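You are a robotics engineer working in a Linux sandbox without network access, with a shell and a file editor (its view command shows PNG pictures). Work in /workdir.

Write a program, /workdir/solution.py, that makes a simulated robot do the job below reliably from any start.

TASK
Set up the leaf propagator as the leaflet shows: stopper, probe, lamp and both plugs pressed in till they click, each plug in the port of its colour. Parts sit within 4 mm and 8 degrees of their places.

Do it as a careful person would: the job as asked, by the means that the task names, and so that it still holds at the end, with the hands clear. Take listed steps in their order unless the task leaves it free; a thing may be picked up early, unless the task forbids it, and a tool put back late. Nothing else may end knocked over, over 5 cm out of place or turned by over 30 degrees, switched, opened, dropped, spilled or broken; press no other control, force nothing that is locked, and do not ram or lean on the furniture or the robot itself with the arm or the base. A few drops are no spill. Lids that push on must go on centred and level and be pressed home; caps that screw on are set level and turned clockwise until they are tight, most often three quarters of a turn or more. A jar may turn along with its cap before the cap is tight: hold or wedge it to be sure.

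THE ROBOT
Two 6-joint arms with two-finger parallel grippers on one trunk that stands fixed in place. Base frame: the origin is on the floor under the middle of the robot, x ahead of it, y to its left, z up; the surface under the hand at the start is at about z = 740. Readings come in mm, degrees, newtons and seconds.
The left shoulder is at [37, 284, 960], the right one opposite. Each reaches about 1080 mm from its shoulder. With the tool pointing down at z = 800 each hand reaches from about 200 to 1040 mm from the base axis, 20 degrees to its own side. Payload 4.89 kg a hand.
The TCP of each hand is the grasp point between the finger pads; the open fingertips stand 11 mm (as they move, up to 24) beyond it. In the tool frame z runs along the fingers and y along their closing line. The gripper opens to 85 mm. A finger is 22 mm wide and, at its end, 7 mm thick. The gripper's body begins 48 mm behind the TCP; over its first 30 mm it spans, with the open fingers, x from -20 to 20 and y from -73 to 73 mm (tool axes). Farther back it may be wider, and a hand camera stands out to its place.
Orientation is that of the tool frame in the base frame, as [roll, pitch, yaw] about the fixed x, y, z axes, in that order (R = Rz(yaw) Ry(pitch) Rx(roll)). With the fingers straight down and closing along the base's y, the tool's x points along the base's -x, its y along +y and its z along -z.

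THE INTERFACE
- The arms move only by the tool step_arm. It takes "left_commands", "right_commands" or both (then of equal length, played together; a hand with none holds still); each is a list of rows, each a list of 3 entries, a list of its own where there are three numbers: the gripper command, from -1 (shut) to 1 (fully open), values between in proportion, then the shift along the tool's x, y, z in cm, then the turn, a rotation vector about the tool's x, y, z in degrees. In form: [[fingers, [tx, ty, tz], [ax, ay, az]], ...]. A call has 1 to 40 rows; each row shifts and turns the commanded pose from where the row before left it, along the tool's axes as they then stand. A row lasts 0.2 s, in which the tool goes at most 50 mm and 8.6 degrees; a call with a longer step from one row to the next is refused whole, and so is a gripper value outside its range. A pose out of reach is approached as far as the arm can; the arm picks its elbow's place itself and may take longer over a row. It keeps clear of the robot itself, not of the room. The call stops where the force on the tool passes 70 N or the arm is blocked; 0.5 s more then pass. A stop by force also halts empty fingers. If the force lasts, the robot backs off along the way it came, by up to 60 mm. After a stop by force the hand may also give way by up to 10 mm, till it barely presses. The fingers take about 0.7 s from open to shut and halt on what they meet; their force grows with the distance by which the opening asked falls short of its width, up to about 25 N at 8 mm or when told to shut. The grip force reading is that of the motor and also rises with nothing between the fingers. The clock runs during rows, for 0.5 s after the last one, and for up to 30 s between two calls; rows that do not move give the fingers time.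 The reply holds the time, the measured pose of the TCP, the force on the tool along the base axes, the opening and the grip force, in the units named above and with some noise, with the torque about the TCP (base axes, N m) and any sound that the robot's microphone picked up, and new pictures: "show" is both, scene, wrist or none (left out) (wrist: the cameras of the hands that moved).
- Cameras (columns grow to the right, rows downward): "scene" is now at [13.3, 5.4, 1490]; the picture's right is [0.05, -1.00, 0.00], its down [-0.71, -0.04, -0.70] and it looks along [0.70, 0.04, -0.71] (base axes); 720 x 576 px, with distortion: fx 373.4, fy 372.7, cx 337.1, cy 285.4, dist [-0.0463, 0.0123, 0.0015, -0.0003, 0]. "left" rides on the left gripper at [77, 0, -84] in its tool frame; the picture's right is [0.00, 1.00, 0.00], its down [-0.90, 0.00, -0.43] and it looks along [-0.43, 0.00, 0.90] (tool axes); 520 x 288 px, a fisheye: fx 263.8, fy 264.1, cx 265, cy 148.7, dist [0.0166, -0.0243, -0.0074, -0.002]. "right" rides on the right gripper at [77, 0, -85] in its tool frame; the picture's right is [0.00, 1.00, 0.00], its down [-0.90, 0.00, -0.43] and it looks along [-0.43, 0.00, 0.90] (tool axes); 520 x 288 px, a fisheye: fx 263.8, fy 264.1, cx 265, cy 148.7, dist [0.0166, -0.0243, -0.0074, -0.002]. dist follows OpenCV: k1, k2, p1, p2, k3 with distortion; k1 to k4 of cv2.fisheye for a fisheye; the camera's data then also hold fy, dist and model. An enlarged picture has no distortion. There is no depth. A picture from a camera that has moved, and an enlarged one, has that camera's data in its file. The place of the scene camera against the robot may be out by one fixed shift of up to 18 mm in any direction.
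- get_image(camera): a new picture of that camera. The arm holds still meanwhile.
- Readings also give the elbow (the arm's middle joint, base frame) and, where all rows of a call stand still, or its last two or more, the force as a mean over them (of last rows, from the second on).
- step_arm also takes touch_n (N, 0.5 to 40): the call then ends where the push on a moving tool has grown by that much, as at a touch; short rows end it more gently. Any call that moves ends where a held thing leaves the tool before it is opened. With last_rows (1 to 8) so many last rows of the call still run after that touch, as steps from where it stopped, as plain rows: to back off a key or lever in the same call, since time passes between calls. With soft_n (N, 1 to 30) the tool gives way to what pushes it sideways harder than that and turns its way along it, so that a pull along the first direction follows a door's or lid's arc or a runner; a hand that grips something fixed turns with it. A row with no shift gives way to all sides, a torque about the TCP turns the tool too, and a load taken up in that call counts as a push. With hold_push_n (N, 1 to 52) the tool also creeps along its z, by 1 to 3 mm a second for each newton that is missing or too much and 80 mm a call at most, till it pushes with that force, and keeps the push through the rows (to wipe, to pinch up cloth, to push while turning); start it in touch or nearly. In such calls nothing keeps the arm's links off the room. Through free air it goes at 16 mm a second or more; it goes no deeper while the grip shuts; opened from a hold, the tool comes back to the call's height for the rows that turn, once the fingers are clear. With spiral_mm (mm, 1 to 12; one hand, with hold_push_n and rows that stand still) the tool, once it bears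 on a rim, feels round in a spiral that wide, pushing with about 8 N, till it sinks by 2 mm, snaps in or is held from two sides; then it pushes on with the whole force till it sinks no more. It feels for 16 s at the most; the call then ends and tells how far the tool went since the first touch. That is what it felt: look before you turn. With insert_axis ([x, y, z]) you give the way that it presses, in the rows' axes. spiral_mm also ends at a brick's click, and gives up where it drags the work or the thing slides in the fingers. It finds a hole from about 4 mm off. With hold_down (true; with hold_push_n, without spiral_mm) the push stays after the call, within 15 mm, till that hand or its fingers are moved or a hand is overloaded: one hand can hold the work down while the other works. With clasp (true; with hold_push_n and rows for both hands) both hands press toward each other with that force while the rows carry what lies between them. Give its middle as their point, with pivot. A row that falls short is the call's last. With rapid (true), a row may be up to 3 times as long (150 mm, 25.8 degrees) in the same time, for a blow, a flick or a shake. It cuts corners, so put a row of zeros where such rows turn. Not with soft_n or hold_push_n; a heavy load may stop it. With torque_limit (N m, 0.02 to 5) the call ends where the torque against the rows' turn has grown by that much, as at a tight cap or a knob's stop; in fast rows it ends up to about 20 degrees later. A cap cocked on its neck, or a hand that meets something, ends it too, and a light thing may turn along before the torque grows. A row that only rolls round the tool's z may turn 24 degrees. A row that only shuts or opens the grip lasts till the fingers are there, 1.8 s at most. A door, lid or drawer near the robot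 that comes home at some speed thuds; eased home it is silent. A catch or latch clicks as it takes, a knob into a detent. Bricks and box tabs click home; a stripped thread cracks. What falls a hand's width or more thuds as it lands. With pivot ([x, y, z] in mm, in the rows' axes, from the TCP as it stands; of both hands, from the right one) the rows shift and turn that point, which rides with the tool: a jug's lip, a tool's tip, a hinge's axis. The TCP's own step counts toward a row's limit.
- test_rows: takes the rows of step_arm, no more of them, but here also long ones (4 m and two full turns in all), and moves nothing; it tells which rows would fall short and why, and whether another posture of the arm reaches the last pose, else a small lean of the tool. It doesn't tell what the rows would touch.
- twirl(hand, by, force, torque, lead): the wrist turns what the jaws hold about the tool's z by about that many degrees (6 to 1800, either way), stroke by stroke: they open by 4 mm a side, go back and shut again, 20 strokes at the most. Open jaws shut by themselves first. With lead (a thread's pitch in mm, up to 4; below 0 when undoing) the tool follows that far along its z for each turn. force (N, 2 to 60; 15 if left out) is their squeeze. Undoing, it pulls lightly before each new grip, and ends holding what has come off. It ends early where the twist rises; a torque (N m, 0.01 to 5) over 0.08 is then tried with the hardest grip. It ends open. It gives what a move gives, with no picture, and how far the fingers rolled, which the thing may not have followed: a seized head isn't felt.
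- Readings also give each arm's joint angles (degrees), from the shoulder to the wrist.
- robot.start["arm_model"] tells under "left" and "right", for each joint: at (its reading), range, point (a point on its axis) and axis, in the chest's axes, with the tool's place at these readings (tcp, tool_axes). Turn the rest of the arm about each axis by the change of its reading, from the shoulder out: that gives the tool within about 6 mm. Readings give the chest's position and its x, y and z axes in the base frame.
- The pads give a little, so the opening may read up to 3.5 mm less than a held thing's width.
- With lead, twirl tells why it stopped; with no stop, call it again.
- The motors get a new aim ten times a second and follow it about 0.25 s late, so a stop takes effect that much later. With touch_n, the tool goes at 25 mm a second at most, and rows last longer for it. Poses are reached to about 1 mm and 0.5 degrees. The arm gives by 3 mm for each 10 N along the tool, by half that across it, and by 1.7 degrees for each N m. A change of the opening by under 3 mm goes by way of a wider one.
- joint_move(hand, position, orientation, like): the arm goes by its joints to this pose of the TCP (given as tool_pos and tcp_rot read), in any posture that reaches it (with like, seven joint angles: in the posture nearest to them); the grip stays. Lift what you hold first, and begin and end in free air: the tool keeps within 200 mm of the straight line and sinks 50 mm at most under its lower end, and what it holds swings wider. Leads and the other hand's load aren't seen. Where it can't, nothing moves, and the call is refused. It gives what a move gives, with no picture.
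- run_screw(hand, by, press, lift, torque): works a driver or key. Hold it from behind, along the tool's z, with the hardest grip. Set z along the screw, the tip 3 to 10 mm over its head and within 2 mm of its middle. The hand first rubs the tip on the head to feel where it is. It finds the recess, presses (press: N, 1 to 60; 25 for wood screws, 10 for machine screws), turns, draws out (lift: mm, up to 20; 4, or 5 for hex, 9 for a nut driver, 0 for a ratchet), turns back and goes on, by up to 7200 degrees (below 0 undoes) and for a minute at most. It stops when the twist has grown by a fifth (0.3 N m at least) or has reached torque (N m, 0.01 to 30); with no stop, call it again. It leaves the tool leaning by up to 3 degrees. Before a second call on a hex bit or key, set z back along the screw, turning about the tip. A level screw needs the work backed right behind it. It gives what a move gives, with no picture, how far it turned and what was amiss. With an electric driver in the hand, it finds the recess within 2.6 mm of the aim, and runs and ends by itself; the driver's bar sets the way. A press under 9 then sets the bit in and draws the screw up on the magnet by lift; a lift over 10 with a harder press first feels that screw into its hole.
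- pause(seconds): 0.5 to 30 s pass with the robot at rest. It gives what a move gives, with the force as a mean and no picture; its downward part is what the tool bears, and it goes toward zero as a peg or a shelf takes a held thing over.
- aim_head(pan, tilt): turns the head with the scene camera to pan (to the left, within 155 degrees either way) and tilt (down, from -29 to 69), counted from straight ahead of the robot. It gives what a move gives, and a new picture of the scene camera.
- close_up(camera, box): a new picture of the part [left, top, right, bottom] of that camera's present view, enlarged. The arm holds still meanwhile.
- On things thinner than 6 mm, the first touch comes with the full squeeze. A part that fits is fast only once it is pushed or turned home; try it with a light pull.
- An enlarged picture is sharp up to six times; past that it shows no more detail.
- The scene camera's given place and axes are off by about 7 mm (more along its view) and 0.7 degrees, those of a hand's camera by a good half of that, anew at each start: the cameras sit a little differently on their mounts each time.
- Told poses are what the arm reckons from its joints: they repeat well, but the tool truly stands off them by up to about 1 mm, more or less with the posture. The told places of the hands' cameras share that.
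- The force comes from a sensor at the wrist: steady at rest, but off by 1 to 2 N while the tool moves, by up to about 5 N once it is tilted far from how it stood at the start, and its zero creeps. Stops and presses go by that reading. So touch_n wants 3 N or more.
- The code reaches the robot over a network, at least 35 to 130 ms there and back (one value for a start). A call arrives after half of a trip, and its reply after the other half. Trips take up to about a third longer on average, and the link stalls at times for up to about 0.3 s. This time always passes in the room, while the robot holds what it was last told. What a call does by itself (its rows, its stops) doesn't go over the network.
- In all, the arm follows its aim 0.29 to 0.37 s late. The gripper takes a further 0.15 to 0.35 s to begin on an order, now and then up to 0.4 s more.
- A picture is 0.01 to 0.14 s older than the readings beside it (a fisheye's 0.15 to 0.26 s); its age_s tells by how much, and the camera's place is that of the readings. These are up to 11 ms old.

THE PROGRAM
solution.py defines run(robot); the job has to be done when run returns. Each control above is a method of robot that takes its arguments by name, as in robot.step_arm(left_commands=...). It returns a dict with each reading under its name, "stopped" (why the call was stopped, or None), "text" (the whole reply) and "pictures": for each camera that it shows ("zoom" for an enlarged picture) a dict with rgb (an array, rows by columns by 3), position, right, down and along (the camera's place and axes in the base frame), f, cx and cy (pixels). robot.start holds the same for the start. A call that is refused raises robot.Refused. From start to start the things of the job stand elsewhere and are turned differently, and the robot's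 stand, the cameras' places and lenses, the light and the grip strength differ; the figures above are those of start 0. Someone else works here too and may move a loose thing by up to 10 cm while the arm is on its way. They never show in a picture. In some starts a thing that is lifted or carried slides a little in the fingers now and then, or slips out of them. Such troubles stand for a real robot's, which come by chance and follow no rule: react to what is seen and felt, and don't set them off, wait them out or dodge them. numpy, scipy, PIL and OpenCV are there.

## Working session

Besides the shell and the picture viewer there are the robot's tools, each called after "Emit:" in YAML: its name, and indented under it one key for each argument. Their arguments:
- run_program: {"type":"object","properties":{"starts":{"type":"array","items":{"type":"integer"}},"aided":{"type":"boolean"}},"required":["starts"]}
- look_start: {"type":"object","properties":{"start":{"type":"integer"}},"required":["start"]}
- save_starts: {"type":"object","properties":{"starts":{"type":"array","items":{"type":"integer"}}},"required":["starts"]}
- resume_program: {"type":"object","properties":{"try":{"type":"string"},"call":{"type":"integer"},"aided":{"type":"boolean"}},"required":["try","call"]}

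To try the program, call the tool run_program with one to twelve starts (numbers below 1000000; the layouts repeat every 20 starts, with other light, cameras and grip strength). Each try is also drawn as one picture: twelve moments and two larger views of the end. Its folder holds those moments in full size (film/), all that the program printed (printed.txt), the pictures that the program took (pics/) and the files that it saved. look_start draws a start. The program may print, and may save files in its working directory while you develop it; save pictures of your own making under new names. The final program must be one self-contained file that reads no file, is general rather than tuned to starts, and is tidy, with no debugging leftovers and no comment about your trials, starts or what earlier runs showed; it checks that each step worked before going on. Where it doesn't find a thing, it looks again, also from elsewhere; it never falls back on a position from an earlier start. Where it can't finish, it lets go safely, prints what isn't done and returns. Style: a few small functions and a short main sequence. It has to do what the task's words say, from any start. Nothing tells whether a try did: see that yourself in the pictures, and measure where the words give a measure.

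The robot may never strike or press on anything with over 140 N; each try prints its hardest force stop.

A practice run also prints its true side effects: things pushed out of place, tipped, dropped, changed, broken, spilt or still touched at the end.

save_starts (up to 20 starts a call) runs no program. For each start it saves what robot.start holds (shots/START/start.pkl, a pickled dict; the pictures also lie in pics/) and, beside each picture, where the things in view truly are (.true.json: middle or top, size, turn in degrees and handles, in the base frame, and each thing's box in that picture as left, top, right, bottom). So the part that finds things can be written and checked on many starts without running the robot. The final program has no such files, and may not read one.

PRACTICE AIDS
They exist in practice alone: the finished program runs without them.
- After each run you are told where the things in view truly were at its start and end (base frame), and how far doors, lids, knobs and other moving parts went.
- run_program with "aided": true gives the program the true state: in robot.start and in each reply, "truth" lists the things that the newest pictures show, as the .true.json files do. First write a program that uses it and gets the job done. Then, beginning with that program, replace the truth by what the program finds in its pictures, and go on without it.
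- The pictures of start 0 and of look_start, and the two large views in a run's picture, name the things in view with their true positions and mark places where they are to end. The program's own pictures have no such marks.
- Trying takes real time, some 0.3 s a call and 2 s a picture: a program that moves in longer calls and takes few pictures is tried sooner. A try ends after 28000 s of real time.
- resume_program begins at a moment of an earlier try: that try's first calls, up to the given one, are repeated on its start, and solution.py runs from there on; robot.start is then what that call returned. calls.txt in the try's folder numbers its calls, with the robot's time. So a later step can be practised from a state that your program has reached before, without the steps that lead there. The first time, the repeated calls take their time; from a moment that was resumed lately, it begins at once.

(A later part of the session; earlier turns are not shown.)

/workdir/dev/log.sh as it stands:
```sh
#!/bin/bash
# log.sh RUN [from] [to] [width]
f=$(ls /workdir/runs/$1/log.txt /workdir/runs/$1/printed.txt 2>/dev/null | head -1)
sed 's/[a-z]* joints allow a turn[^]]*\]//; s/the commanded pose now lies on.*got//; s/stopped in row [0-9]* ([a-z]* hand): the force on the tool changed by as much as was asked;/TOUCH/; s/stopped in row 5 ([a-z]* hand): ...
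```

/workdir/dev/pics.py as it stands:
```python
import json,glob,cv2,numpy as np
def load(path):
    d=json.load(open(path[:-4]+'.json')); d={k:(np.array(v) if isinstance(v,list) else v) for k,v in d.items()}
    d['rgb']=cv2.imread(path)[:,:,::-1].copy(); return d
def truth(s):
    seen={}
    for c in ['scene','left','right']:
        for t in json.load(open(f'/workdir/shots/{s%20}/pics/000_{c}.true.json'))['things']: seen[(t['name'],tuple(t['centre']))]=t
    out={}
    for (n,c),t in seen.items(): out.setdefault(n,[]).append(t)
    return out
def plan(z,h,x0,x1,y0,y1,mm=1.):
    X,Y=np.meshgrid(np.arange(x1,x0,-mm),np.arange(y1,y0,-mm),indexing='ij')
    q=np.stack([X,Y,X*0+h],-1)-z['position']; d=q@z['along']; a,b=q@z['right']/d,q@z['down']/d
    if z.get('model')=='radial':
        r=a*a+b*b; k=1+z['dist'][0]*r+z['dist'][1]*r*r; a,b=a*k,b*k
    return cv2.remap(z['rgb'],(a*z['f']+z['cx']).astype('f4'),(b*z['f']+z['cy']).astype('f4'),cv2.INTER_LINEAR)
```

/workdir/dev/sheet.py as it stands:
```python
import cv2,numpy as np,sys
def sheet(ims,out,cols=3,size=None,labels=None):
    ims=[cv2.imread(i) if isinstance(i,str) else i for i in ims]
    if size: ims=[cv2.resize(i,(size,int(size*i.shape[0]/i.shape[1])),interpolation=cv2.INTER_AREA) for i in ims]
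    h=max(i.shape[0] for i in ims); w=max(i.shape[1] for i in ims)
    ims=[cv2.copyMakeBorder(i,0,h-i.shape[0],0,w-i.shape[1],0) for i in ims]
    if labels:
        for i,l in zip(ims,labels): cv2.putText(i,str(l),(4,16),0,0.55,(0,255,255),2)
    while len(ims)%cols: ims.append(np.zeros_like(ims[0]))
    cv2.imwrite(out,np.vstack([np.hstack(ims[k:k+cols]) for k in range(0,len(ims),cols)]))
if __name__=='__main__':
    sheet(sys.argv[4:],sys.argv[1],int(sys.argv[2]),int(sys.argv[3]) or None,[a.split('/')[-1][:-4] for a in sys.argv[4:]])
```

```bash
cd /workdir/dev; ./log.sh 025_start121 272 312; echo ......; ./log.sh 025_start123 158 172;  echo ....; ./log.sh 025_start123 228 324
```

```text
[273 1172s] === install blue plug
[276 1178s] see blue plug False 0.00 [ 692.9 -386.5 773. ] yaw -156.2 tilt 0.2 
[278 1181s] see blue plug True 0.87 [ 673. -339.3 779. ] yaw 21.0 tilt 89.4 
[280 1186s] see blue plug True 0.82 [ 673.1 -339.2 779. ] yaw -160.0 tilt 90.3 
[280 1186s] plan blue plug right roll 154>-35 lean 55>35 open 22 [604.8 -92.7 770.1] yaw -129.8 tilt 0.0
[284 1201s] confirm blue plug 0.55 moved [-0.2 -0.2 0.1] tilt 87 
[288 1216s] confirm blue plug 0.52 moved [ 0.4 -0.1 -0. ] tilt 88 
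[294 1283s] aim blue plug 0.56 held moved [ 4.8 1. -5.4] [-0.4 -0.6 0.3] holder 0.81 moved [0.7 0.5 0.1] 
[296 1300s] right 12 {'touch_n': 4} [601.4 -98.4 823.6] F [-0.7 0.1 1.1] w 14.0 | TOUCH 
[297 1333s] right 5 {'hold_push_n': 20, , 'spiral_mm': 4} [597.4 -94.5 821. ] F [-0.6 0.1 0.4] w 0.0 | went: [-4.1, 3.8, -2.4] the held thing left the tool
[299 1339s] Trying again: the blue plug did not go in
[301 1343s] see blue plug False 0.00 [601.9 -88.3 740. ] yaw -129.7 tilt 0.2 
[303 1348s] see blue plug True 0.80 [624.7 -76.9 779. ] yaw 16.7 tilt 90.4 
[305 1355s] see blue plug True 0.75 [624. -76.7 779. ] yaw -166.9 tilt 89.4 
[305 1355s] plan blue plug None
[305 1356s] plan blue plug None
[305 1356s] Trying again: no way to take the blue plug
[308 1368s] see blue plug True 0.78 [625.8 -76.5 779. ] yaw 12.8 tilt 91.2 
[308 1369s] plan blue plug None
[308 1369s] plan blue plug None
[308 1369s] Trying again: no way to take the blue plug
[310 1377s] see blue plug True 0.80 [625.9 -76.7 779. ] yaw 13.9 tilt 91.2 
[310 1377s] plan blue plug None
[310 1378s] plan blue plug None
[310 1378s] Trying again: no way to take the blue plug
[312 1386s] see blue plug True 0.80 [625.9 -76.7 779. ] yaw 14.1 tilt 91.2 
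[312 1386s] plan blue plug None
[312 1386s] plan blue plug None
[312 1386s] Trying again: no way to take the blue plug
......
[160 631s] confirm dome 0.89 moved [ 0.2 -0.4 -0. ] tilt 0 
[164 643s] confirm dome 0.14 moved [ 0. -0. -0.] tilt 0 
[167 651s] Trying again: the fingers did not close on the dome
[169 658s] see dome True 0.82 [406.1 312.9 739.9] yaw -97.7 tilt 0.3 
[169 658s] plan dome left roll -78>-117 lean 0>0 open 32 [635.3 -29.3 762.4] yaw -89.9 tilt 0.0
....
[231 909s] see probe True 0.92 [830.5 153. 748. ] yaw 60.1 tilt 89.4 
[231 909s] plan probe left roll 99>68 lean 39>50 open 24 [636.1 -69.7 832.5] yaw 90.1 tilt 0.0
[235 920s] confirm probe 0.87 moved [-0.4 0.1 0.3] tilt 90 
[237 926s] left 6 {'touch_n': 6} [811.2 118.5 767.8] F [ 1.3 -1.2 2.3] w 25.0 | TOUCH 
[239 933s] Trying again: the left hand fell short: TOUCH 
[242 941s] see probe True 0.88 [830. 153.4 748. ] yaw -122.0 tilt 90.0 
[242 942s] plan probe left roll 109>-27 lean 20>70 open 24 [636.1 -69.7 832.5] yaw -169.9 tilt 0.0
[246 952s] confirm probe 0.88 moved [-0.6 -0.1 0.3] tilt 90 
[250 964s] confirm probe 0.54 moved [-0.1 -0.3 -0. ] tilt 91 
[256 1012s] aim probe 0.66 held moved [ 0.7 -0.2 0.4] [ 0. 0.1 -0.1] holder 0.58 moved [-1.1 -0.6 0.1] 
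[258 1025s] left 17 {'touch_n': 4} [613.8 -74. 877.8] F [ 1.1 -0.8 1.3] w 16.0 | TOUCH 
[259 1039s] left 5 {'hold_push_n': 20, , 'spiral_mm': 4} [613.9 -73.8 862.8] F [ 0.3 -1.2 3.7] w 16.0 | went: [0.2, 0.0, -9.2] heard: snap it sank and bears again, or is held from two sides
[261 1046s] === install lamp
[265 1058s] see lamp True 0.95 [ 770.4 -259.4 772.6] yaw -89.7 tilt 2.1 
[265 1058s] plan lamp right roll 2>20 lean 2>0 open 42 [725.1 -29.6 770.2] yaw -90.0 tilt 0.0
[268 1067s] see parts block True 0.83 [ 760.3 -371.9 740.8] yaw -90.1 tilt 0.4 
[271 1076s] see blue plug True 0.80 [ 814.3 -141.1 747. ] yaw -73.5 tilt 87.8 
[271 1077s] plan blue plug right roll -73>-40 lean 38>50 open 22 [ 748.5 -389.4 772.9] yaw -150.1 tilt 0.4
[275 1090s] confirm blue plug 0.71 moved [-0.2 0. 0.2] tilt 89 
[279 1109s] confirm blue plug 0.51 moved [ 0.1 0. -0.1] tilt 89 
[284 1191s] aim blue plug 0.73 held moved [ 2.8 -1.2 -1.7] [ 0.4 0. -0.4] holder 0.59 moved [-0.4 0. -0. ] 
[286 1212s] right 12 {'touch_n': 4} [ 734.4 -396.1 808.6] F [ 0.1 1.5 -2.3] w 14.1 | TOUCH 
[291 1233s] see lamp True 0.96 [ 770.2 -260. 772.3] yaw -89.7 tilt 2.1 
[291 1234s] plan lamp right roll 2>20 lean 2>0 open 42 [725.1 -29.6 770.2] yaw -90.0 tilt 0.0
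[295 1244s] confirm lamp 0.95 moved [0.8 0.9 0.1] tilt 2 
[299 1252s] confirm lamp 0.94 moved [-0.5 -0.6 0. ] tilt 2 
[304 1297s] aim lamp 0.70 held moved [ 0.5 -0. -0.2] [ 0. 0.3 -0.3] holder 0.90 moved [ 0.4 -0.1 0.1] 
[306 1330s] right 16 {'touch_n': 4} [730.1 -29.8 916.8] F [ 0.6 0. -2.6] w 22.1 | heard: snap TOUCH 
[308 1343s] === install blue plug
[311 1350s] see blue plug False 0.00 [ 747.9 -389.2 773. ] yaw -150.1 tilt 0.3 
[313 1354s] see blue plug False 0.00 [ 747.9 -389.2 773. ] yaw -150.1 tilt 0.3 
[319 1378s] see blue plug True 0.71 [ 683.6 -203. 747. ] yaw -91.0 tilt 87.8 
[319 1379s] plan blue plug None
[319 1379s] plan blue plug None
[319 1379s] Trying again: no way to take the blue plug
[322 1390s] see blue plug True 0.68 [ 683.1 -204.9 747. ] yaw -96.9 tilt 89.5 
[322 1391s] plan blue plug None
[322 1391s] plan blue plug None
[322 1391s] Trying again: no way to take the blue plug
[324 1399s] see blue plug True 0.71 [ 683.2 -204.9 747. ] yaw -98.0 tilt 89.6 
[324 1400s] plan blue plug None
[324 1400s] plan blue plug None
[324 1400s] Trying again: no way to take the blue plug
```

```bash
cd /workdir/dev; export OMP_NUM_THREADS=1; R=/workdir/runs; ls $R/025_start120 | head -5; ls $R/025_start120/film; python sheet.py /tmp/a.png 3 520 $R/025_start120/d275.jpg $R/025_start120/d279.jpg $R/025_start120/d283.jpg $R/025_start120/d428.jpg $R/025_start120/d436.jpg $R/025_start120/d453.jpg; grep -E '^\[28[3-7] ' $R/025_start120/log.txt | cut -c1-250; ./log.sh 025_start120 195 270 200
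```

```text
calls.txt
d028.jpg
d031.jpg
d034.jpg
d037.jpg
00_0s.png
01_50s.png
02_87s.png
03_120s.png
04_168s.png
05_220s.png
06_308s.png
07_388s.png
08_543s.png
09_670s.png
10_869s.png
11_961s.png
[283 1120s] confirm lamp 0.78 moved [ 0.3  0.  -0.2] tilt 2 
[284 1123s] right 1  [ 724.2 -204.5  919. ] F [0.8 2.5 0.7] w 33.6 | 
[285 1126s] right 1  [ 724.2 -204.5  919.1] F [0.6 2.7 0.8] w 42.4 | 
[286 1128s] right 7  [ 702.5 -213.7  974.4] F [1.9 3.1 0.1] w 42.4 | 
[286 1128s] Trying again: the fingers did not close on the lamp
[287 1132s] right 11  [ 564.2 -225.3  992. ] F [1.2 2.9 0.5] w 42.4 | 
[196 762s] confirm stopper 0.77 moved [-0.1 -0. 0.3] tilt 1 
[201 788s] aim stopper 0.59 held moved [-0.3 0. -0.3] [-0. -0.1 -0. ] holder 0.99 moved [-0.4 0.1 0. ] 
[203 798s] right 11 {'touch_n': 4} [734.7 61. 860.2] F [0. 0.4 3.1] w 18.8 | heard: snap
[205 802s] === install probe
[208 817s] see probe True 0.94 [ 739.2 -458. 748. ] yaw 83.7 tilt 77.5 
[208 818s] plan probe None
[208 818s] plan probe right roll -95>-17 lean 13>13 open 24 [ 510.2 -434.3 747.9] yaw 0.0 tilt 77.4
[211 827s] see parts block True 0.75 [ 767.8 -308.6 739.7] yaw -67.1 tilt 0.0 
[214 835s] see blue plug True 0.94 [ 786.5 -384.6 772. ] yaw -157.3 tilt 0.6 
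[214 842s] plan blue plug right roll -17>-23 lean 19>20 open 34 [ 763.7 -329.5 771.7] yaw -147.1 tilt 0.0
[218 855s] confirm blue plug 0.90 moved [-0.3 0. 0.7] tilt 1 
[222 863s] confirm blue plug 0.52 moved [-0.1 0. 0.2] tilt 0 
[227 879s] aim blue plug 0.46 held moved [ 0.1 0.1 -0. ] [-0. 0. 0.] holder 0.62 moved [0.3 0.1 0. ] 
[229 892s] right 12 {'touch_n': 4} [ 756.6 -331.5 803.5] F [1.5 2.9 1.8] w 14.1 | TOUCH 
[234 903s] see probe True 0.90 [ 739.4 -458.4 748. ] yaw 83.6 tilt 78.3 
[234 904s] plan probe None
[234 904s] plan probe right roll -96>-17 lean 12>13 open 24 [ 510.2 -434.3 747.9] yaw 0.0 tilt 77.4
[238 916s] confirm probe 0.88 moved [-0.2 0.3 0.2] tilt 77 
[242 925s] confirm probe 0.88 moved [ 0.1 0.1 -0.1] tilt 78 
[247 969s] right 24 {'touch_n': 4} [ 491.5 -434.4 771.4] F [-0.5 -0.9 0.3] w 16.0 | TOUCH 
[252 985s] see probe True 0.94 [ 509.5 -434.6 748. ] yaw -0.9 tilt 77.4 
[252 986s] plan probe left roll 122>108 lean 27>50 open 24 [734.9 -19.2 833.3] yaw 69.7 tilt 0.4
[257 1003s] confirm probe 0.82 moved [ 0.1 -0.2 -0.2] tilt 78 
[261 1010s] confirm probe 0.87 moved [0. 0.1 0.1] tilt 78 
[266 1053s] aim probe 0.97 held moved [ 0.1 -0.1 0.2] [ 0. -0.1 -0. ] holder 0.66 moved [-0. 1.1 -0. ] 
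[268 1072s] left 18 {'touch_n': 4} [741.3 -1.5 877.9] F [-0.5 -2.5 -1.9] w 15.6 | TOUCH 
[269 1085s] left 5 {'hold_push_n': 20, , 'spiral_mm': 4} [741.5 -1.6 868.8] F [-2.3 -2.5 -0.1] w 15.6 | went: [0.0, -0.2, -7.8] heard: snap it sank and bears again, or is held from two sides
```

View /tmp/a.png

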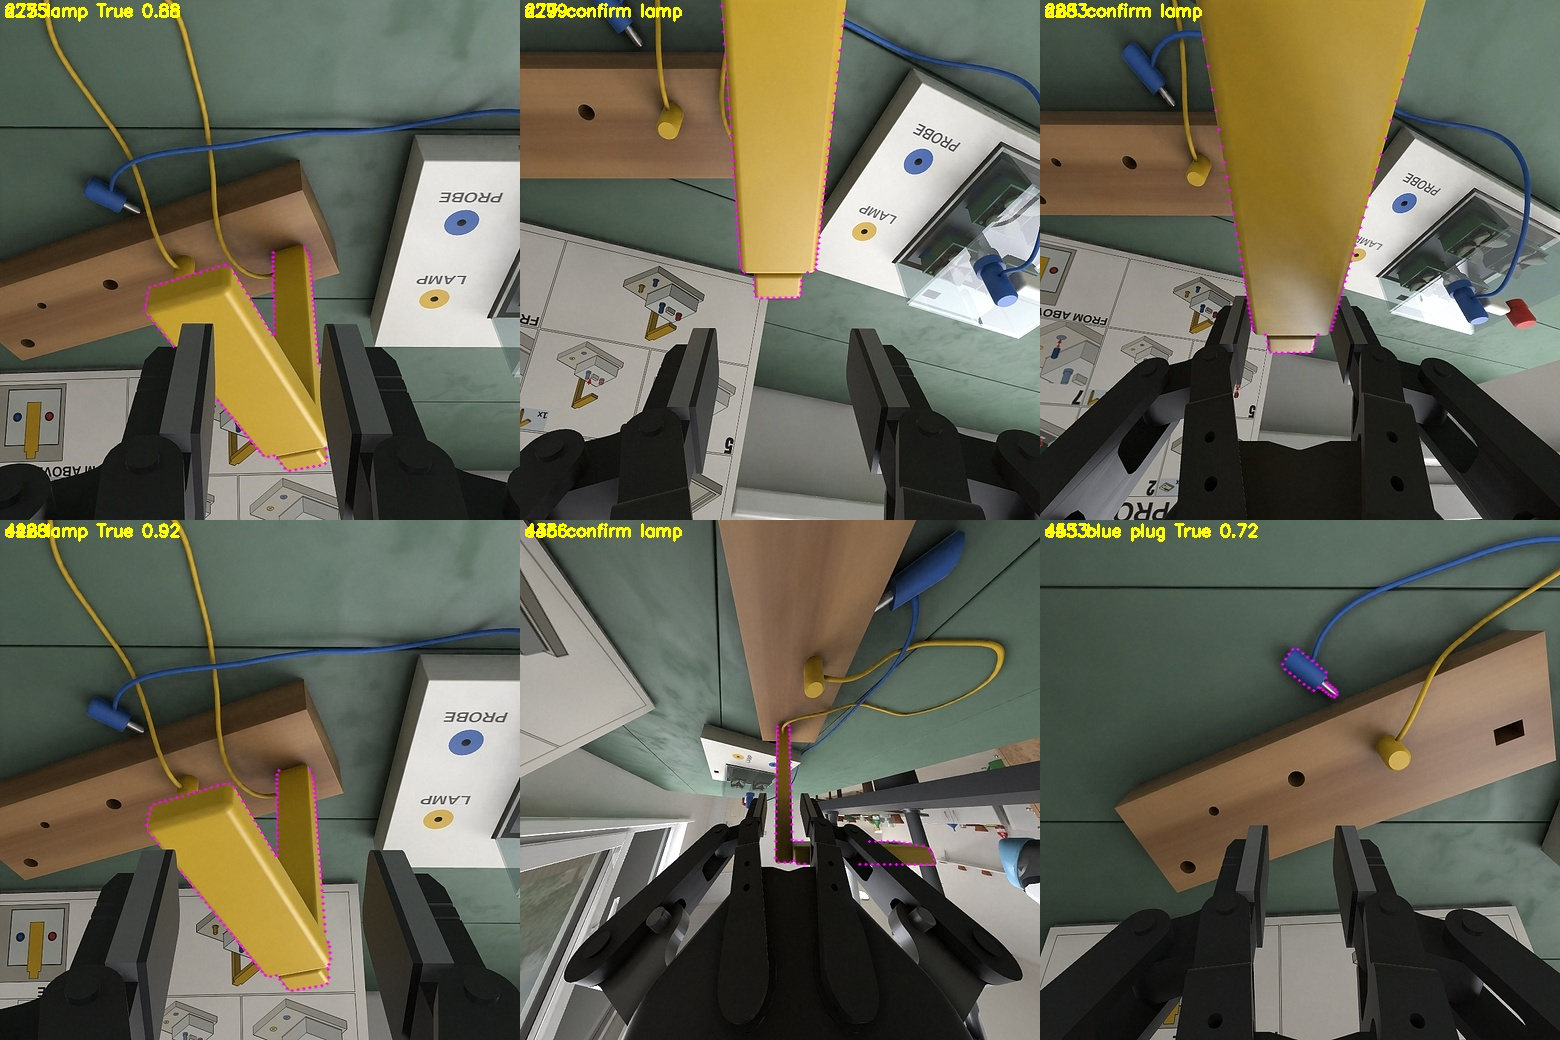

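```bash
cd /workdir/dev; export OMP_NUM_THREADS=1; R=/workdir/runs; cat rep.py; sed -n 30,60p lib.py; python sheet.py /tmp/a.png 3 520 $R/025_start121/d280.jpg $R/025_start121/d288.jpg $R/025_start121/d294.jpg $R/025_start121/d305.jpg $R/025_start123/d284.jpg $R/025_start123/d319.jpg
```

```text
def rep(f,*pairs):
    s=open('/workdir/dev/'+f).read()
    for a,b in zip(pairs[::2],pairs[1::2]):
        assert s.count(a)==1,(f,s.count(a),a)
        s=s.replace(a,b)
    open('/workdir/dev/'+f,'w').write(s)
def between(f,a,b,new):
    s=open('/workdir/dev/'+f).read()
    i=s.index(a); j=s.index(b,i+1) if b else len(s)
    open('/workdir/dev/'+f,'w').write(s[:i]+new+s[j:])
    ims=[draw(v,v.pose@C,shapes) for v,C,shapes in make(Q(p))]
    sheet([ims[i] for i in show] if show else ims,out,cols)
    return Q(p)
def padshapes(w=85.2):
    return [(np.array([[a*(10.75-i),s*(w/2+b),z] for a in(-1,1) for b in(0,7) for i,z in((2.8,10.2),(0,7.4),(0,-27))]),'any') for s in(-1,1)]
def calib(ds,t):
    vs=[View(d,covers=placed(d['tool'],gripper(85)[:-1])) for d in ds]; ps=[View(d) for d in ds]
    for v,d in zip(vs,ds): v.told=v.pose=d['tool']@MOUNT0
    B0=shift(t[0],t[1],740)@turn('z',-90)
    M=MOUNT0; B=B0
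    for reach,pp in((12,[]),(2.5,ps)):
        x,sh=align([(v,BASE_SHAPES,lambda x,d=d:inv(d['tool']@M@nudge(x[:6]))@B@nudge(x[6:])) for v,d in zip(vs,ds)]+[(p,padshapes(),lambda x:inv(M@nudge(x[:6]))) for p in pp],[5,5,5,.6,.6,.6,5,5,.3,.02,.02,1],reach)
        M=M@nudge(x[:6]); B=B@nudge(x[6:])
    return M,six(inv(B0)@B),sh
def hand_view(d,M):
    v=View(d,covers=placed(d['tool'],gripper(d.get('width') or 85)[:-1])); v.pose=d['tool']@M; return v
class Rob:
    def __init__(s,k=0): s.start=pickle.load(open(f'/workdir/shots/{k}/start.pkl','rb'))
def load(run,n):
    f=(glob.glob(f"/workdir/runs/{run}/v{n:03d}.pkl")+glob.glob(f"/workdir/runs/{run}*/v{n:03d}.pkl"))[0]; d=pickle.load(open(f,'rb'))
    v=View(d,d['pose'],d['centre'],d['radius'],d['covers']); b=Bench(Rob())
    for t,T in zip(b.things,d['poses']): t.pose=T
    for a,(T,m,w,h,k) in zip(b.arms,d['arms']):
        a.mount,a.held,a.load=m,h,(b.things[k] if k else None)
        b.link.state={**b.link.state,a.side+'_tool_pos':T[:3,3],a.side+'_tcp_rot':Rotation.from_matrix(T[:3,:3]).as_euler('xyz',degrees=True),a.side+'_grip_width':w}
    return v,b,b.things[d['part']],d
def show(T): return f"{T[:3,3]} yaw {heading(T[:,0]):.1f} tilt {angle(T[:3,2],UP):.1f}"
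```

View /tmp/a.png

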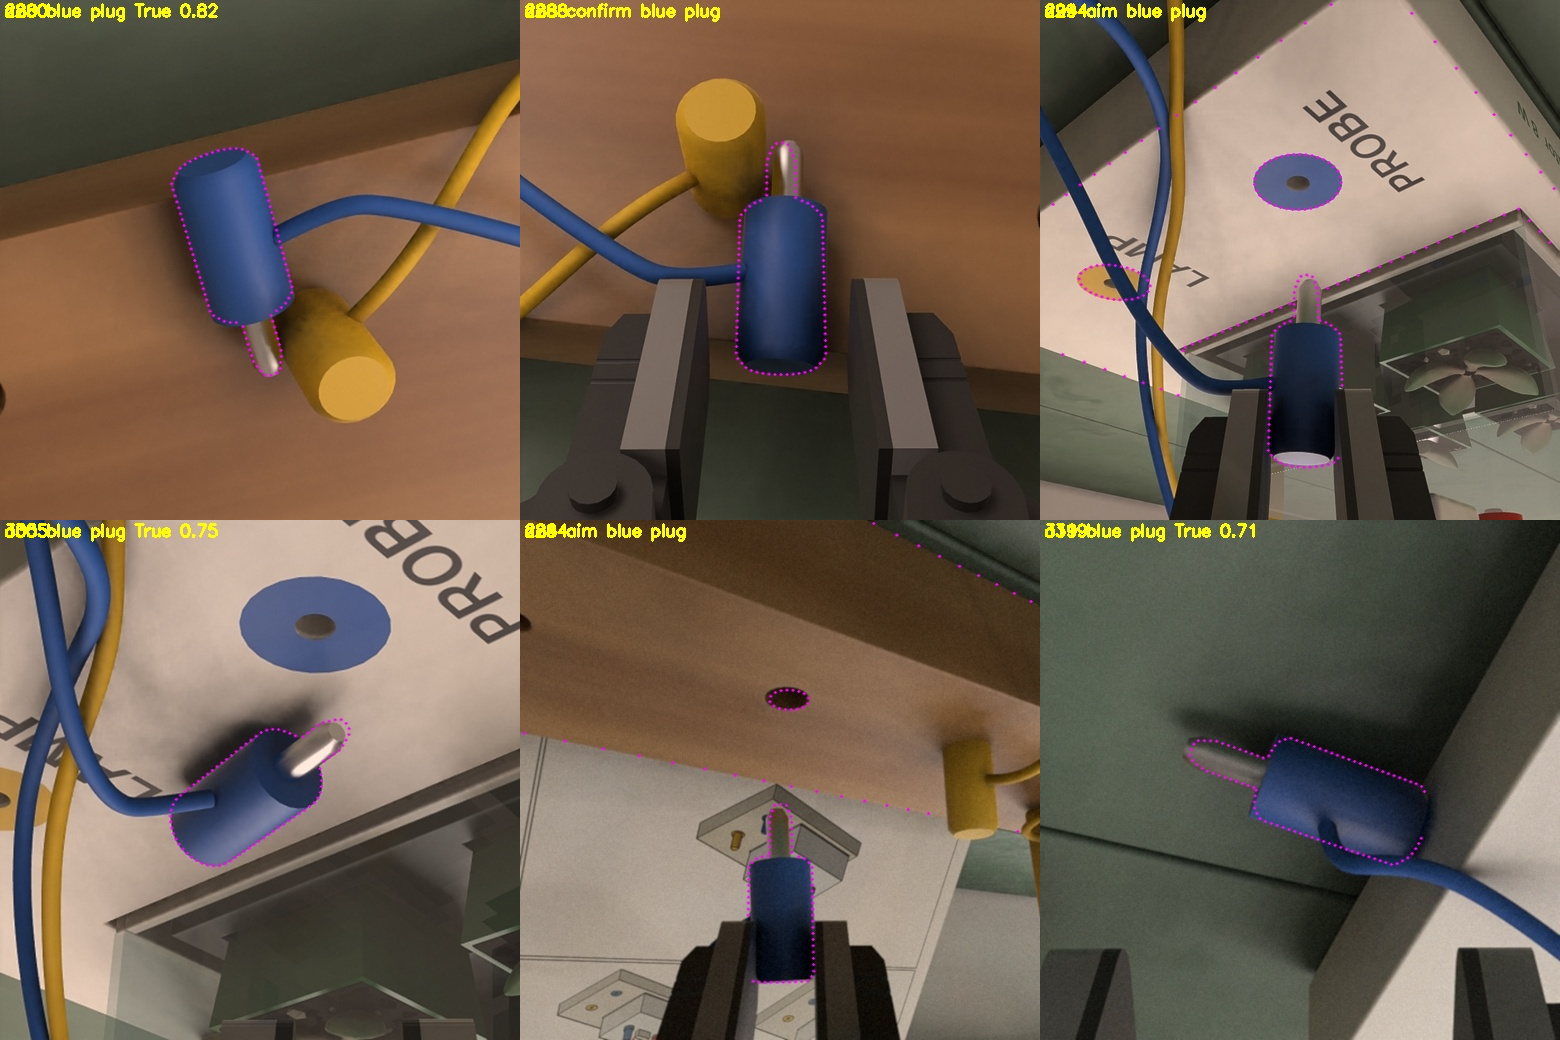

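```bash
cd /workdir/dev; export OMP_NUM_THREADS=1; R=/workdir/runs; for r in $(ls $R | grep -E '^02[35]'); do echo == $r; grep -E 'install (probe|lamp|blue)|see blue plug|plan blue plug|plan probe|aim blue|aim probe' $R/$r/log.txt | cut -c1-150 | awk 'NR<=22'; done
```

```text
== 023_start102
[56 269s] see blue plug True 0.74 [ 640.8 -403.4  772.9] yaw -174.6 tilt 2.3 
[220 716s] === install probe
[223 722s] plan probe right roll 20>-0 lean 2>76 open 24 [585.3  30.6 833.1] yaw -149.8 tilt 0.5
[228 734s] see blue plug True 0.94 [ 640.9 -403.2  773. ] yaw -176.3 tilt 0.5 
[228 740s] plan blue plug right roll -0>-5 lean 20>20 open 34 [ 637.9 -343.7  772.7] yaw -166.7 tilt 0.2
[241 773s] aim blue plug 0.45 held moved [-0.5 -0.  -0.5] [ 0. -0. -0.] holder 0.62 moved [-0.1 -0.   0. ] 
[248 810s] plan probe right roll 21>-0 lean 2>76 open 24 [585.3  30.6 833.1] yaw -149.8 tilt 0.5
[261 857s] aim probe 0.60 held moved [0.3 0.3 0.1] [-0.1  0.1  0.1] holder 0.53 moved [-1.5 -1.1 -0. ] 
[266 898s] === install lamp
[286 986s] === install blue plug
[289 993s] see blue plug False 0.05 [ 637.7 -344.3  772.1] yaw -166.8 tilt 0.5 
[291 997s] see blue plug True 0.65 [ 644.3 -349.5  773.8] yaw 101.1 tilt 14.6 
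[293 1001s] see blue plug True 0.52 [ 643.6 -348.9  773.8] yaw 102.0 tilt 15.2 
[293 1009s] plan blue plug right roll 74>-28 lean 5>20 open 34 [555.1 -43.2 770.1] yaw -129.9 tilt 0.0
[306 1063s] aim blue plug 0.42 held moved [-0.3  0.  -0.3] [-0.  -0.1  0. ] holder 0.94 moved [-0.2  0.5  0. ] 
== 023_start105
[40 214s] see blue plug True 1.00 [ 701.6 -426.1  772.9] yaw 161.4 tilt 0.1 
[197 664s] === install probe
[200 675s] plan probe right roll -102>-50 lean 27>50 open 24 [635.  -18.9 833.1] yaw -110.2 tilt 0.4
[205 687s] see blue plug True 0.94 [ 701.9 -425.6  772.9] yaw 162.1 tilt 0.2 
[205 694s] plan blue plug right roll -11>2 lean 20>20 open 34 [ 717.1 -368.   772.7] yaw 155.8 tilt 0.1
[218 727s] aim blue plug 0.57 held moved [-1.  -0.1 -0.8] [ 0.  -0.2 -0. ] holder 0.66 moved [-0.5  0.1 -0. ] 
[225 758s] plan probe right roll -102>-50 lean 28>50 open 24 [635.  -18.9 833.1] yaw -110.2 tilt 0.4
[238 812s] aim probe 0.78 held moved [0.  0.3 0. ] [-0.1 -0.   0.1] holder 0.81 moved [ 0.1 -0.6 -0. ] 
[243 851s] === install lamp
[263 926s] === install blue plug
[266 932s] see blue plug True 0.95 [ 715.7 -364.8  771.9] yaw 140.3 tilt 0.5 
[266 939s] plan blue plug right roll 3>-23 lean 20>20 open 34 [605.  -93.1 770.2] yaw -169.9 tilt 0.0
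[279 993s] aim blue plug 0.28 held moved [ 0.3 -0.   0.1] [ 0.  0. -0.] holder 0.90 moved [0.1 0.7 0. ] 
[285 1097s] aim blue plug 0.28 held moved [-1.2  0.  -1. ] [-0.  -0.2  0. ] holder 0.86 moved [ 0.3 -0.6 -0. ] 
[294 1171s] see blue plug True 0.78 [605.9 -92.9 771.6] yaw -153.6 tilt 1.8 
== 023_start107
[40 202s] see blue plug True 1.00 [ 682.4 -362.8  772.8] yaw 171.8 tilt 0.2 
[197 621s] === install probe
[200 629s] plan probe right roll -80>-9 lean 2>75 open 24 [585.3  30.1 833.5] yaw -130.2 tilt 0.4
[205 639s] see blue plug True 0.94 [ 682.3 -362.   772.9] yaw 172.8 tilt 0.1 
[205 646s] plan blue plug right roll 0>-9 lean 20>20 open 34 [ 686.5 -302.6  772.6] yaw -173.5 tilt 0.3
[219 685s] plan probe right roll -71>-9 lean 1>75 open 24 [585.3  30.1 833.5] yaw -130.2 tilt 0.4
[224 697s] see blue plug True 0.69 [ 676.  -354.7  772.7] yaw 177.1 tilt 1.0 
[224 702s] plan blue plug right roll -4>-7 lean 19>20 open 34 [ 685.  -297.3  772.7] yaw -174.9 tilt 0.3
[238 755s] aim blue plug 0.34 held moved [ 1.1 -0.2 -2.8] [  0.  -25.5  -0. ] holder 0.02 moved [0. 0. 0.] 
[244 794s] plan probe right roll -70>-9 lean 2>75 open 24 [585.3  30.1 833.5] yaw -130.2 tilt 0.4
[257 850s] aim probe 0.47 held moved [-0.1 -0.3  0. ] [ 0.  -0.1 -0.1] holder 0.47 moved [-1.2 -0.3 -0.1] 
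[262 904s] === install lamp
[300 1043s] === install blue plug
[303 1050s] see blue plug True 0.78 [ 689.8 -279.4  779. ] yaw -97.8 tilt 72.0 
[303 1051s] plan blue plug right roll -70>-52 lean 22>50 open 22 [554.7 -42.9 770.2] yaw -110.0 tilt 0.0
[316 1118s] aim blue plug 0.23 held moved [ 0.6 -0.   0.3] [ 0.   0.2 -0. ] holder 0.83 moved [ 0.4  0.  -0. ] 
[323 1164s] see blue plug False 0.00 [557.  -45.7 740. ] yaw -109.7 tilt 0.1 
[325 1167s] see blue plug False 0.00 [557.  -45.7 740. ] yaw -109.7 tilt 0.1 
[328 1176s] see blue plug False 0.00 [557.  -45.7 740. ] yaw -109.7 tilt 0.1 
[330 1180s] see blue plug False 0.00 [557.  -45.7 740. ] yaw -109.7 tilt 0.1 
[336 1197s] see blue plug True 0.89 [573.5 -26.5 777. ] yaw -83.0 tilt 90.0 
[336 1197s] plan blue plug None
== 023_start109
[40 222s] see blue plug False 0.13 [ 501.6 -135.1  747. ] yaw 18.6 tilt 71.5 
[42 227s] see blue plug True 0.75 [ 656.6 -373.9  772.8] yaw 118.6 tilt 0.3 
[44 232s] see blue plug True 0.94 [ 657.4 -374.5  772.8] yaw 118.7 tilt 0.1 
[227 722s] === install probe
[230 732s] plan probe left roll 107>105 lean 26>50 open 24 [635.8 -19.5 832.9] yaw 69.8 tilt 0.4
[235 743s] see blue plug True 0.94 [ 657.3 -374.4  772.9] yaw -179.2 tilt 0.4 
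[235 751s] plan blue plug right roll -10>-12 lean 20>20 open 34 [ 660.2 -314.6  773.1] yaw -172.3 tilt 0.3
[248 784s] aim blue plug 0.51 held moved [0.4 0.  0.1] [ 0.   0.2 -0. ] holder 0.62 moved [-0.3  0.  -0. ] 
[255 810s] plan probe left roll 106>105 lean 26>50 open 24 [635.8 -19.5 832.9] yaw 69.8 tilt 0.4
[269 863s] aim probe 0.86 held moved [-1.   0.  -0.2] [ 0.  -0.4 -0. ] holder 0.62 moved [-0.6  0.7 -0.1] 
[274 896s] === install lamp
[295 995s] === install blue plug
[298 1000s] see blue plug True 0.95 [ 658.9 -312.9  772.9] yaw 75.9 tilt 5.4 
[298 1013s] plan blue plug right roll -56>-46 lean 24>20 open 34 [605.3 -93.7 770.3] yaw 90.0 tilt 0.0
[311 1078s] aim blue plug 0.43 held moved [ 0.3 -0.1  0.2] [ 0.   0.1 -0. ] holder 0.96 moved [0.9 0.7 0.1] 
== 023_start110
[40 217s] see blue plug False 0.06 [ 693.3 -478.1  747. ] yaw 38.1 tilt 89.1 
[42 223s] see blue plug True 0.97 [ 643.4 -348.9  772.6] yaw 169.9 tilt 0.5 
[44 228s] see blue plug True 0.96 [ 643.1 -348.9  772.7] yaw 170.8 tilt 0.5 
[292 906s] === install probe
[295 917s] plan probe right roll -60>-21 lean 30>50 open 24 [635.6  30.3 833.2] yaw -129.9 tilt 0.4
[300 926s] see blue plug True 0.94 [ 643.5 -348.6  772.7] yaw 173.8 tilt 0.3 
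[300 932s] plan blue plug right roll -0>-5 lean 20>20 open 34 [ 650.5 -289.3  772.7] yaw -176.1 tilt 0.4
[313 962s] aim blue plug 0.46 held moved [ 0.1  0.1 -0.2] [-0.   0.1  0. ] holder 0.69 moved [-0.4 -0.4 -0. ] 
[320 982s] plan probe right roll -60>-21 lean 30>50 open 24 [635.6  30.3 833.2] yaw -129.9 tilt 0.4
[333 1041s] aim probe 0.75 held moved [-0.  -0.1  0.1] [ 0. -0. -0.] holder 0.62 moved [-0.8 -0.9 -0. ] 
[338 1076s] === install lamp
[358 1164s] === install blue plug
[361 1172s] see blue plug True 0.88 [ 623.4 -290.6  779. ] yaw 29.0 tilt 90.2 
[361 1172s] plan blue plug right roll 161>25 lean 20>70 open 22 [605.2 -42.9 770.2] yaw -50.1 tilt 0.0
[374 1239s] aim blue plug 0.51 held moved [-1.1  0.2 -1. ] [-0.  -0.6 -0. ] holder 0.76 moved [ 0.6 -0.7 -0. ] 
== 023_start114
[40 199s] see blue plug True 0.97 [ 736.3 -311.2  772.6] yaw 173.0 tilt 0.3 
[208 632s] === install probe
[211 643s] plan probe right roll -114>-4 lean 28>50 open 24 [684.7  30.8 832.2] yaw -149.8 tilt 0.3
[216 651s] see blue plug True 0.94 [ 736.2 -311.2  772.6] yaw 173.3 tilt 0.4 
[216 658s] plan blue plug right roll 5>-1 lean 20>20 open 34 [ 743.3 -251.8  772.8] yaw -176.3 tilt 0.2
[229 687s] aim blue plug 0.40 held moved [ 0.4 -0.   0.1] [ 0.   0.2 -0. ] holder 0.62 moved [-0.5  0.1 -0. ] 
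[236 708s] plan probe right roll -110>-4 lean 27>50 open 24 [684.7  30.8 832.2] yaw -149.8 tilt 0.3
[250 772s] aim probe 0.80 held moved [ 0.6 -0.3  0. ] [ 0.1  0.3 -0.1] holder 0.54 moved [-0.3 -0.2  0. ] 
[255 803s] === install lamp
[275 868s] === install blue plug
[278 875s] see blue plug True 0.89 [ 719.6 -262.5  779. ] yaw 33.7 tilt 91.2 
[278 875s] plan blue plug right roll -25>-26 lean 36>55 open 22 [654.6 -42.8 769.8] yaw -129.9 tilt 0.0
[291 928s] aim blue plug 0.64 held moved [0.2 0.1 0. ] [-0.   0.1  0. ] holder 0.91 moved [0.3 0.6 0. ] 
== 025_start120
[48 243s] see blue plug True 0.92 [ 786.8 -384.2  772. ] yaw -158.2 tilt 0.3 
[205 802s] === install probe
[208 818s] plan probe None
[208 818s] plan probe right roll -95>-17 lean 13>13 open 24 [ 510.2 -434.3  747.9] yaw 0.0 tilt 77.4
[214 835s] see blue plug True 0.94 [ 786.5 -384.6  772. ] yaw -157.3 tilt 0.6 
[214 842s] plan blue plug right roll -17>-23 lean 19>20 open 34 [ 763.7 -329.5  771.7] yaw -147.1 tilt 0.0
[227 879s] aim blue plug 0.46 held moved [ 0.1  0.1 -0. ] [-0.  0.  0.] holder 0.62 moved [0.3 0.1 0. ] 
[234 904s] plan probe None
[234 904s] plan probe right roll -96>-17 lean 12>13 open 24 [ 510.2 -434.3  747.9] yaw 0.0 tilt 77.4
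[252 986s] plan probe left roll 122>108 lean 27>50 open 24 [734.9 -19.2 833.3] yaw 69.7 tilt 0.4
[266 1053s] aim probe 0.97 held moved [ 0.1 -0.1  0.2] [ 0.  -0.1 -0. ] holder 0.66 moved [-0.   1.1 -0. ] 
[271 1090s] === install lamp
[448 1632s] === install blue plug
[451 1640s] see blue plug False 0.00 [ 764.3 -329.   772.7] yaw -146.9 tilt 0.2 
[453 1644s] see blue plug True 0.72 [ 707.1 -313.4  747. ] yaw 52.3 tilt 89.4 
[455 1649s] see blue plug True 0.89 [ 707.1 -313.4  747. ] yaw 53.4 tilt 89.2 
[455 1650s] plan blue plug right roll -64>22 lean 19>70 open 22 [704.7 -93.4 769.8] yaw -50.1 tilt 0.0
[468 1719s] aim blue plug 0.51 held moved [0.2 0.1 0. ] [-0. -0. -0.] holder 0.76 moved [0.7 0.1 0. ] 
== 025_start121
[43 182s] see blue plug True 0.92 [ 707.3 -444.3  773. ] yaw -164.1 tilt 0.5 
[200 722s] === install probe
[203 735s] plan probe None
[203 735s] plan probe None
[208 747s] see blue plug True 0.94 [ 707.2 -444.1  773. ] yaw -163.6 tilt 0.7 
[208 752s] plan blue plug right roll -1>-4 lean 19>20 open 34 [ 693.1 -386.2  773. ] yaw -155.9 tilt 0.1
[228 920s] aim blue plug 0.36 held moved [-0.4 -0.  -0.4] [ 0.  -0.1 -0. ] holder 0.61 moved [-0.1 -0.  -0. ] 
[235 962s] plan probe right roll -20>-16 lean 19>70 open 24 [635.2 -19.1 832.4] yaw -130.0 tilt 0.3
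[248 1026s] aim probe 0.65 held moved [-0.1  0.1  0. ] [-0.  -0.   0.1] holder 0.66 moved [0.8 0.7 0.2] 
[253 1073s] === install lamp
[273 1172s] === install blue plug
[276 1178s] see blue plug False 0.00 [ 692.9 -386.5  773. ] yaw -156.2 tilt 0.2 
[278 1181s] see blue plug True 0.87 [ 673.  -339.3  779. ] yaw 21.0 tilt 89.4 
[280 1186s] see blue plug True 0.82 [ 673.1 -339.2  779. ] yaw -160.0 tilt 90.3 
[280 1186s] plan blue plug right roll 154>-35 lean 55>35 open 22 [604.8 -92.7 770.1] yaw -129.8 tilt 0.0
[294 1283s] aim blue plug 0.56 held moved [ 4.8  1.  -5.4] [-0.4 -0.6  0.3] holder 0.81 moved [0.7 0.5 0.1] 
[301 1343s] see blue plug False 0.00 [601.9 -88.3 740. ] yaw -129.7 tilt 0.2 
[303 1348s] see blue plug True 0.80 [624.7 -76.9 779. ] yaw 16.7 tilt 90.4 
[305 1355s] see blue plug True 0.75 [624.  -76.7 779. ] yaw -166.9 tilt 89.4 
[305 1355s] plan blue plug None
[305 1356s] plan blue plug None
[308 1368s] see blue plug True 0.78 [625.8 -76.5 779. ] yaw 12.8 tilt 91.2 
== 025_start123
[40 224s] see blue plug True 0.79 [ 832.2 -116.   747. ] yaw -80.0 tilt 90.9 
[209 815s] === install probe
[212 826s] plan probe None
[212 827s] plan probe left roll -123>-57 lean 20>33 open 24 [829.3 156.2 747.9] yaw 60.0 tilt 77.4
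[231 909s] plan probe left roll 99>68 lean 39>50 open 24 [636.1 -69.7 832.5] yaw 90.1 tilt 0.0
[242 942s] plan probe left roll 109>-27 lean 20>70 open 24 [636.1 -69.7 832.5] yaw -169.9 tilt 0.0
[256 1012s] aim probe 0.66 held moved [ 0.7 -0.2  0.4] [ 0.   0.1 -0.1] holder 0.58 moved [-1.1 -0.6  0.1] 
[261 1046s] === install lamp
[271 1076s] see blue plug True 0.80 [ 814.3 -141.1  747. ] yaw -73.5 tilt 87.8 
[271 1077s] plan blue plug right roll -73>-40 lean 38>50 open 22 [ 748.5 -389.4  772.9] yaw -150.1 tilt 0.4
[284 1191s] aim blue plug 0.73 held moved [ 2.8 -1.2 -1.7] [ 0.4  0.  -0.4] holder 0.59 moved [-0.4  0.  -0. ] 
[308 1343s] === install blue plug
[311 1350s] see blue plug False 0.00 [ 747.9 -389.2  773. ] yaw -150.1 tilt 0.3 
[313 1354s] see blue plug False 0.00 [ 747.9 -389.2  773. ] yaw -150.1 tilt 0.3 
[319 1378s] see blue plug True 0.71 [ 683.6 -203.   747. ] yaw -91.0 tilt 87.8 
[319 1379s] plan blue plug None
[319 1379s] plan blue plug None
[322 1390s] see blue plug True 0.68 [ 683.1 -204.9  747. ] yaw -96.9 tilt 89.5 
[322 1391s] plan blue plug None
[322 1391s] plan blue plug None
[324 1399s] see blue plug True 0.71 [ 683.2 -204.9  747. ] yaw -98.0 tilt 89.6 
[324 1400s] plan blue plug None
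== 025_start124
[40 204s] see blue plug False 0.16 [ 555.6 -104.9  747. ] yaw 116.0 tilt 90.4 
[42 208s] see blue plug True 0.46 [ 555.8 -108.8  747. ] yaw -56.3 tilt 73.7 
[44 213s] see blue plug False 0.21 [ 555.8 -108.8  747. ] yaw -56.3 tilt 73.7 
[47 224s] see blue plug True 0.92 [ 703.1 -323.6  772.3] yaw -176.1 tilt 1.0 
[204 786s] === install probe
[207 797s] plan probe None
[207 797s] plan probe None
[212 810s] see blue plug True 0.96 [ 703.1 -323.4  772.3] yaw -175.9 tilt 0.8 
[212 817s] plan blue plug right roll -8>-13 lean 19>20 open 34 [ 699.3 -263.6  772.5] yaw -165.8 tilt 0.3
[232 982s] aim blue plug 0.53 held moved [-0.2 -0.1 -0.4] [ 0.  -0.1 -0. ] holder 0.68 moved [-0.1 -2.  -0. ] 
[239 1014s] plan probe None
[239 1015s] plan probe right roll -56>-7 lean 21>33 open 24 [ 500.  -364.7  747.9] yaw 0.0 tilt 77.4
[258 1126s] plan probe right roll 166>-12 lean 18>70 open 24 [584.7  30.1 833.2] yaw -130.1 tilt 0.4
[272 1205s] aim probe 0.54 held moved [-0.1  0.2 -0.1] [-0.1  0.   0.1] holder 0.55 moved [-0.7 -1.5 -0.2] 
[277 1250s] === install lamp
[297 1349s] === install blue plug
[300 1356s] see blue plug True 0.76 [ 701.2 -261.5  772. ] yaw 134.9 tilt 1.8 
[300 1373s] plan blue plug right roll -112>-83 lean 22>20 open 34 [554.4 -42.6 769.8] yaw 130.1 tilt 0.0
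[313 1470s] aim blue plug 0.43 held moved [0.2 0.  0.1] [ 0.   0.1 -0. ] holder 0.88 moved [ 0.2  0.4 -0.1] 
== 025_start126
[40 214s] see blue plug True 0.92 [ 733.1 -449.   772.4] yaw -174.6 tilt 0.5 
[202 849s] === install probe
[205 862s] plan probe None
[205 862s] plan probe None
[210 872s] see blue plug True 0.94 [ 733.5 -449.2  772.4] yaw -174.0 tilt 0.4 
[210 879s] plan blue plug right roll -5>-9 lean 20>20 open 34 [ 729.5 -389.6  772.4] yaw -165.6 tilt 0.4
[230 1052s] aim blue plug 0.62 held moved [-0.1  0.1 -0.1] [-0.  -0.1  0. ] holder 0.63 moved [-0.2 -1.   0. ] 
[237 1082s] plan probe right roll 142>-17 lean 5>74 open 24 [635.7 -70.4 833.1] yaw -129.9 tilt 0.9
[251 1184s] aim probe 0.57 held moved [ 0.3  0.8 -1.6] [-0.2 10.2  0.6] holder 0.40 moved [-0.2 -0.4  0. ] 
[259 1280s] plan probe right roll 122>-21 lean 20>69 open 24 [635.4 -70.9 833.1] yaw -130.1 tilt 0.9
[272 1362s] aim probe 0.61 held moved [ 0.3 -0.1  0.3] [ 0. -0. -0.] holder 0.44 moved [-0.5 -0.2 -0. ] 
[277 1435s] === install lamp
[298 1591s] === install blue plug
[301 1608s] see blue plug False 0.00 [ 729.7 -390.9  772. ] yaw -165.8 tilt 0.3 
[303 1613s] see blue plug True 0.79 [ 721.1 -300.6  779. ] yaw -164.0 tilt 89.5 
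[305 1618s] see blue plug False 0.47 [ 721.1 -300.6  779. ] yaw -164.0 tilt 89.5 
[311 1641s] see blue plug True 0.78 [ 721.3 -301.   779. ] yaw -161.9 tilt 87.9 
[311 1642s] plan blue plug right roll -10>-15 lean 33>55 open 22 [ 605.  -142.8  770. ] yaw -150.0 tilt 0.0
[324 1707s] aim blue plug 0.72 held moved [ 0.1 -0.   0. ] [ 0.  0. -0.] holder 0.93 moved [0.5 0.2 0. ] 
[330 1839s] aim blue plug 0.69 held moved [-4.1 -0.1 -2.6] [ 0.   9.8 -0. ] holder 0.94 moved [ 2.4 -1.7  0. ] 
[338 1925s] see blue plug False 0.00 [ 722.3 -301.   777.4] yaw 178.4 tilt 88.8 
[340 1930s] see blue plug True 0.71 [ 681.1 -209.6  747. ] yaw -125.3 tilt 90.0 
== 025_start127
[47 215s] see blue plug False 0.18 [767.3 -11.  747. ] yaw -83.7 tilt 88.7 
[49 220s] see blue plug True 0.45 [782.8 -29.8 747. ] yaw -73.0 tilt 75.6 
[51 224s] see blue plug False 0.29 [782.8 -29.8 747. ] yaw -73.0 tilt 75.6 
[54 238s] see blue plug True 0.98 [ 682.3 -362.8  772.5] yaw 171.3 tilt 0.7 
[211 805s] === install probe
[214 815s] plan probe right roll -71>-43 lean 28>50 open 24 [585.2  30.  832.9] yaw -109.8 tilt 0.3
[219 827s] see blue plug True 0.96 [ 682.  -362.6  772.5] yaw 174.7 tilt 0.6 
[219 834s] plan blue plug right roll -2>-9 lean 19>20 open 34 [ 686.1 -302.9  772.5] yaw -173.6 tilt 0.4
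[232 873s] aim blue plug 0.66 held moved [-0.1  0.1 -0.3] [-0.  -0.1  0. ] holder 0.62 moved [ 0.3 -0.   0. ] 
[239 905s] plan probe right roll -71>-43 lean 28>50 open 24 [585.2  30.  832.9] yaw -109.8 tilt 0.3
[252 962s] aim probe 0.51 held moved [-0.3  0.4 -0.1] [-0.1 -0.2  0.1] holder 0.75 moved [ 0.1  0.1 -0. ] 
[257 998s] === install lamp
[277 1081s] === install blue plug
[280 1088s] see blue plug True 0.97 [ 686.9 -303.1  772.4] yaw 158.9 tilt 0.6 
[280 1096s] plan blue plug right roll -11>-17 lean 19>20 open 34 [554.5 -43.2 770.1] yaw -170.0 tilt 0.0
[293 1151s] aim blue plug 0.39 held moved [ 0.1  0.  -0.2] [-0.  0. -0.] holder 0.94 moved [0.4 0.4 0. ] 
```

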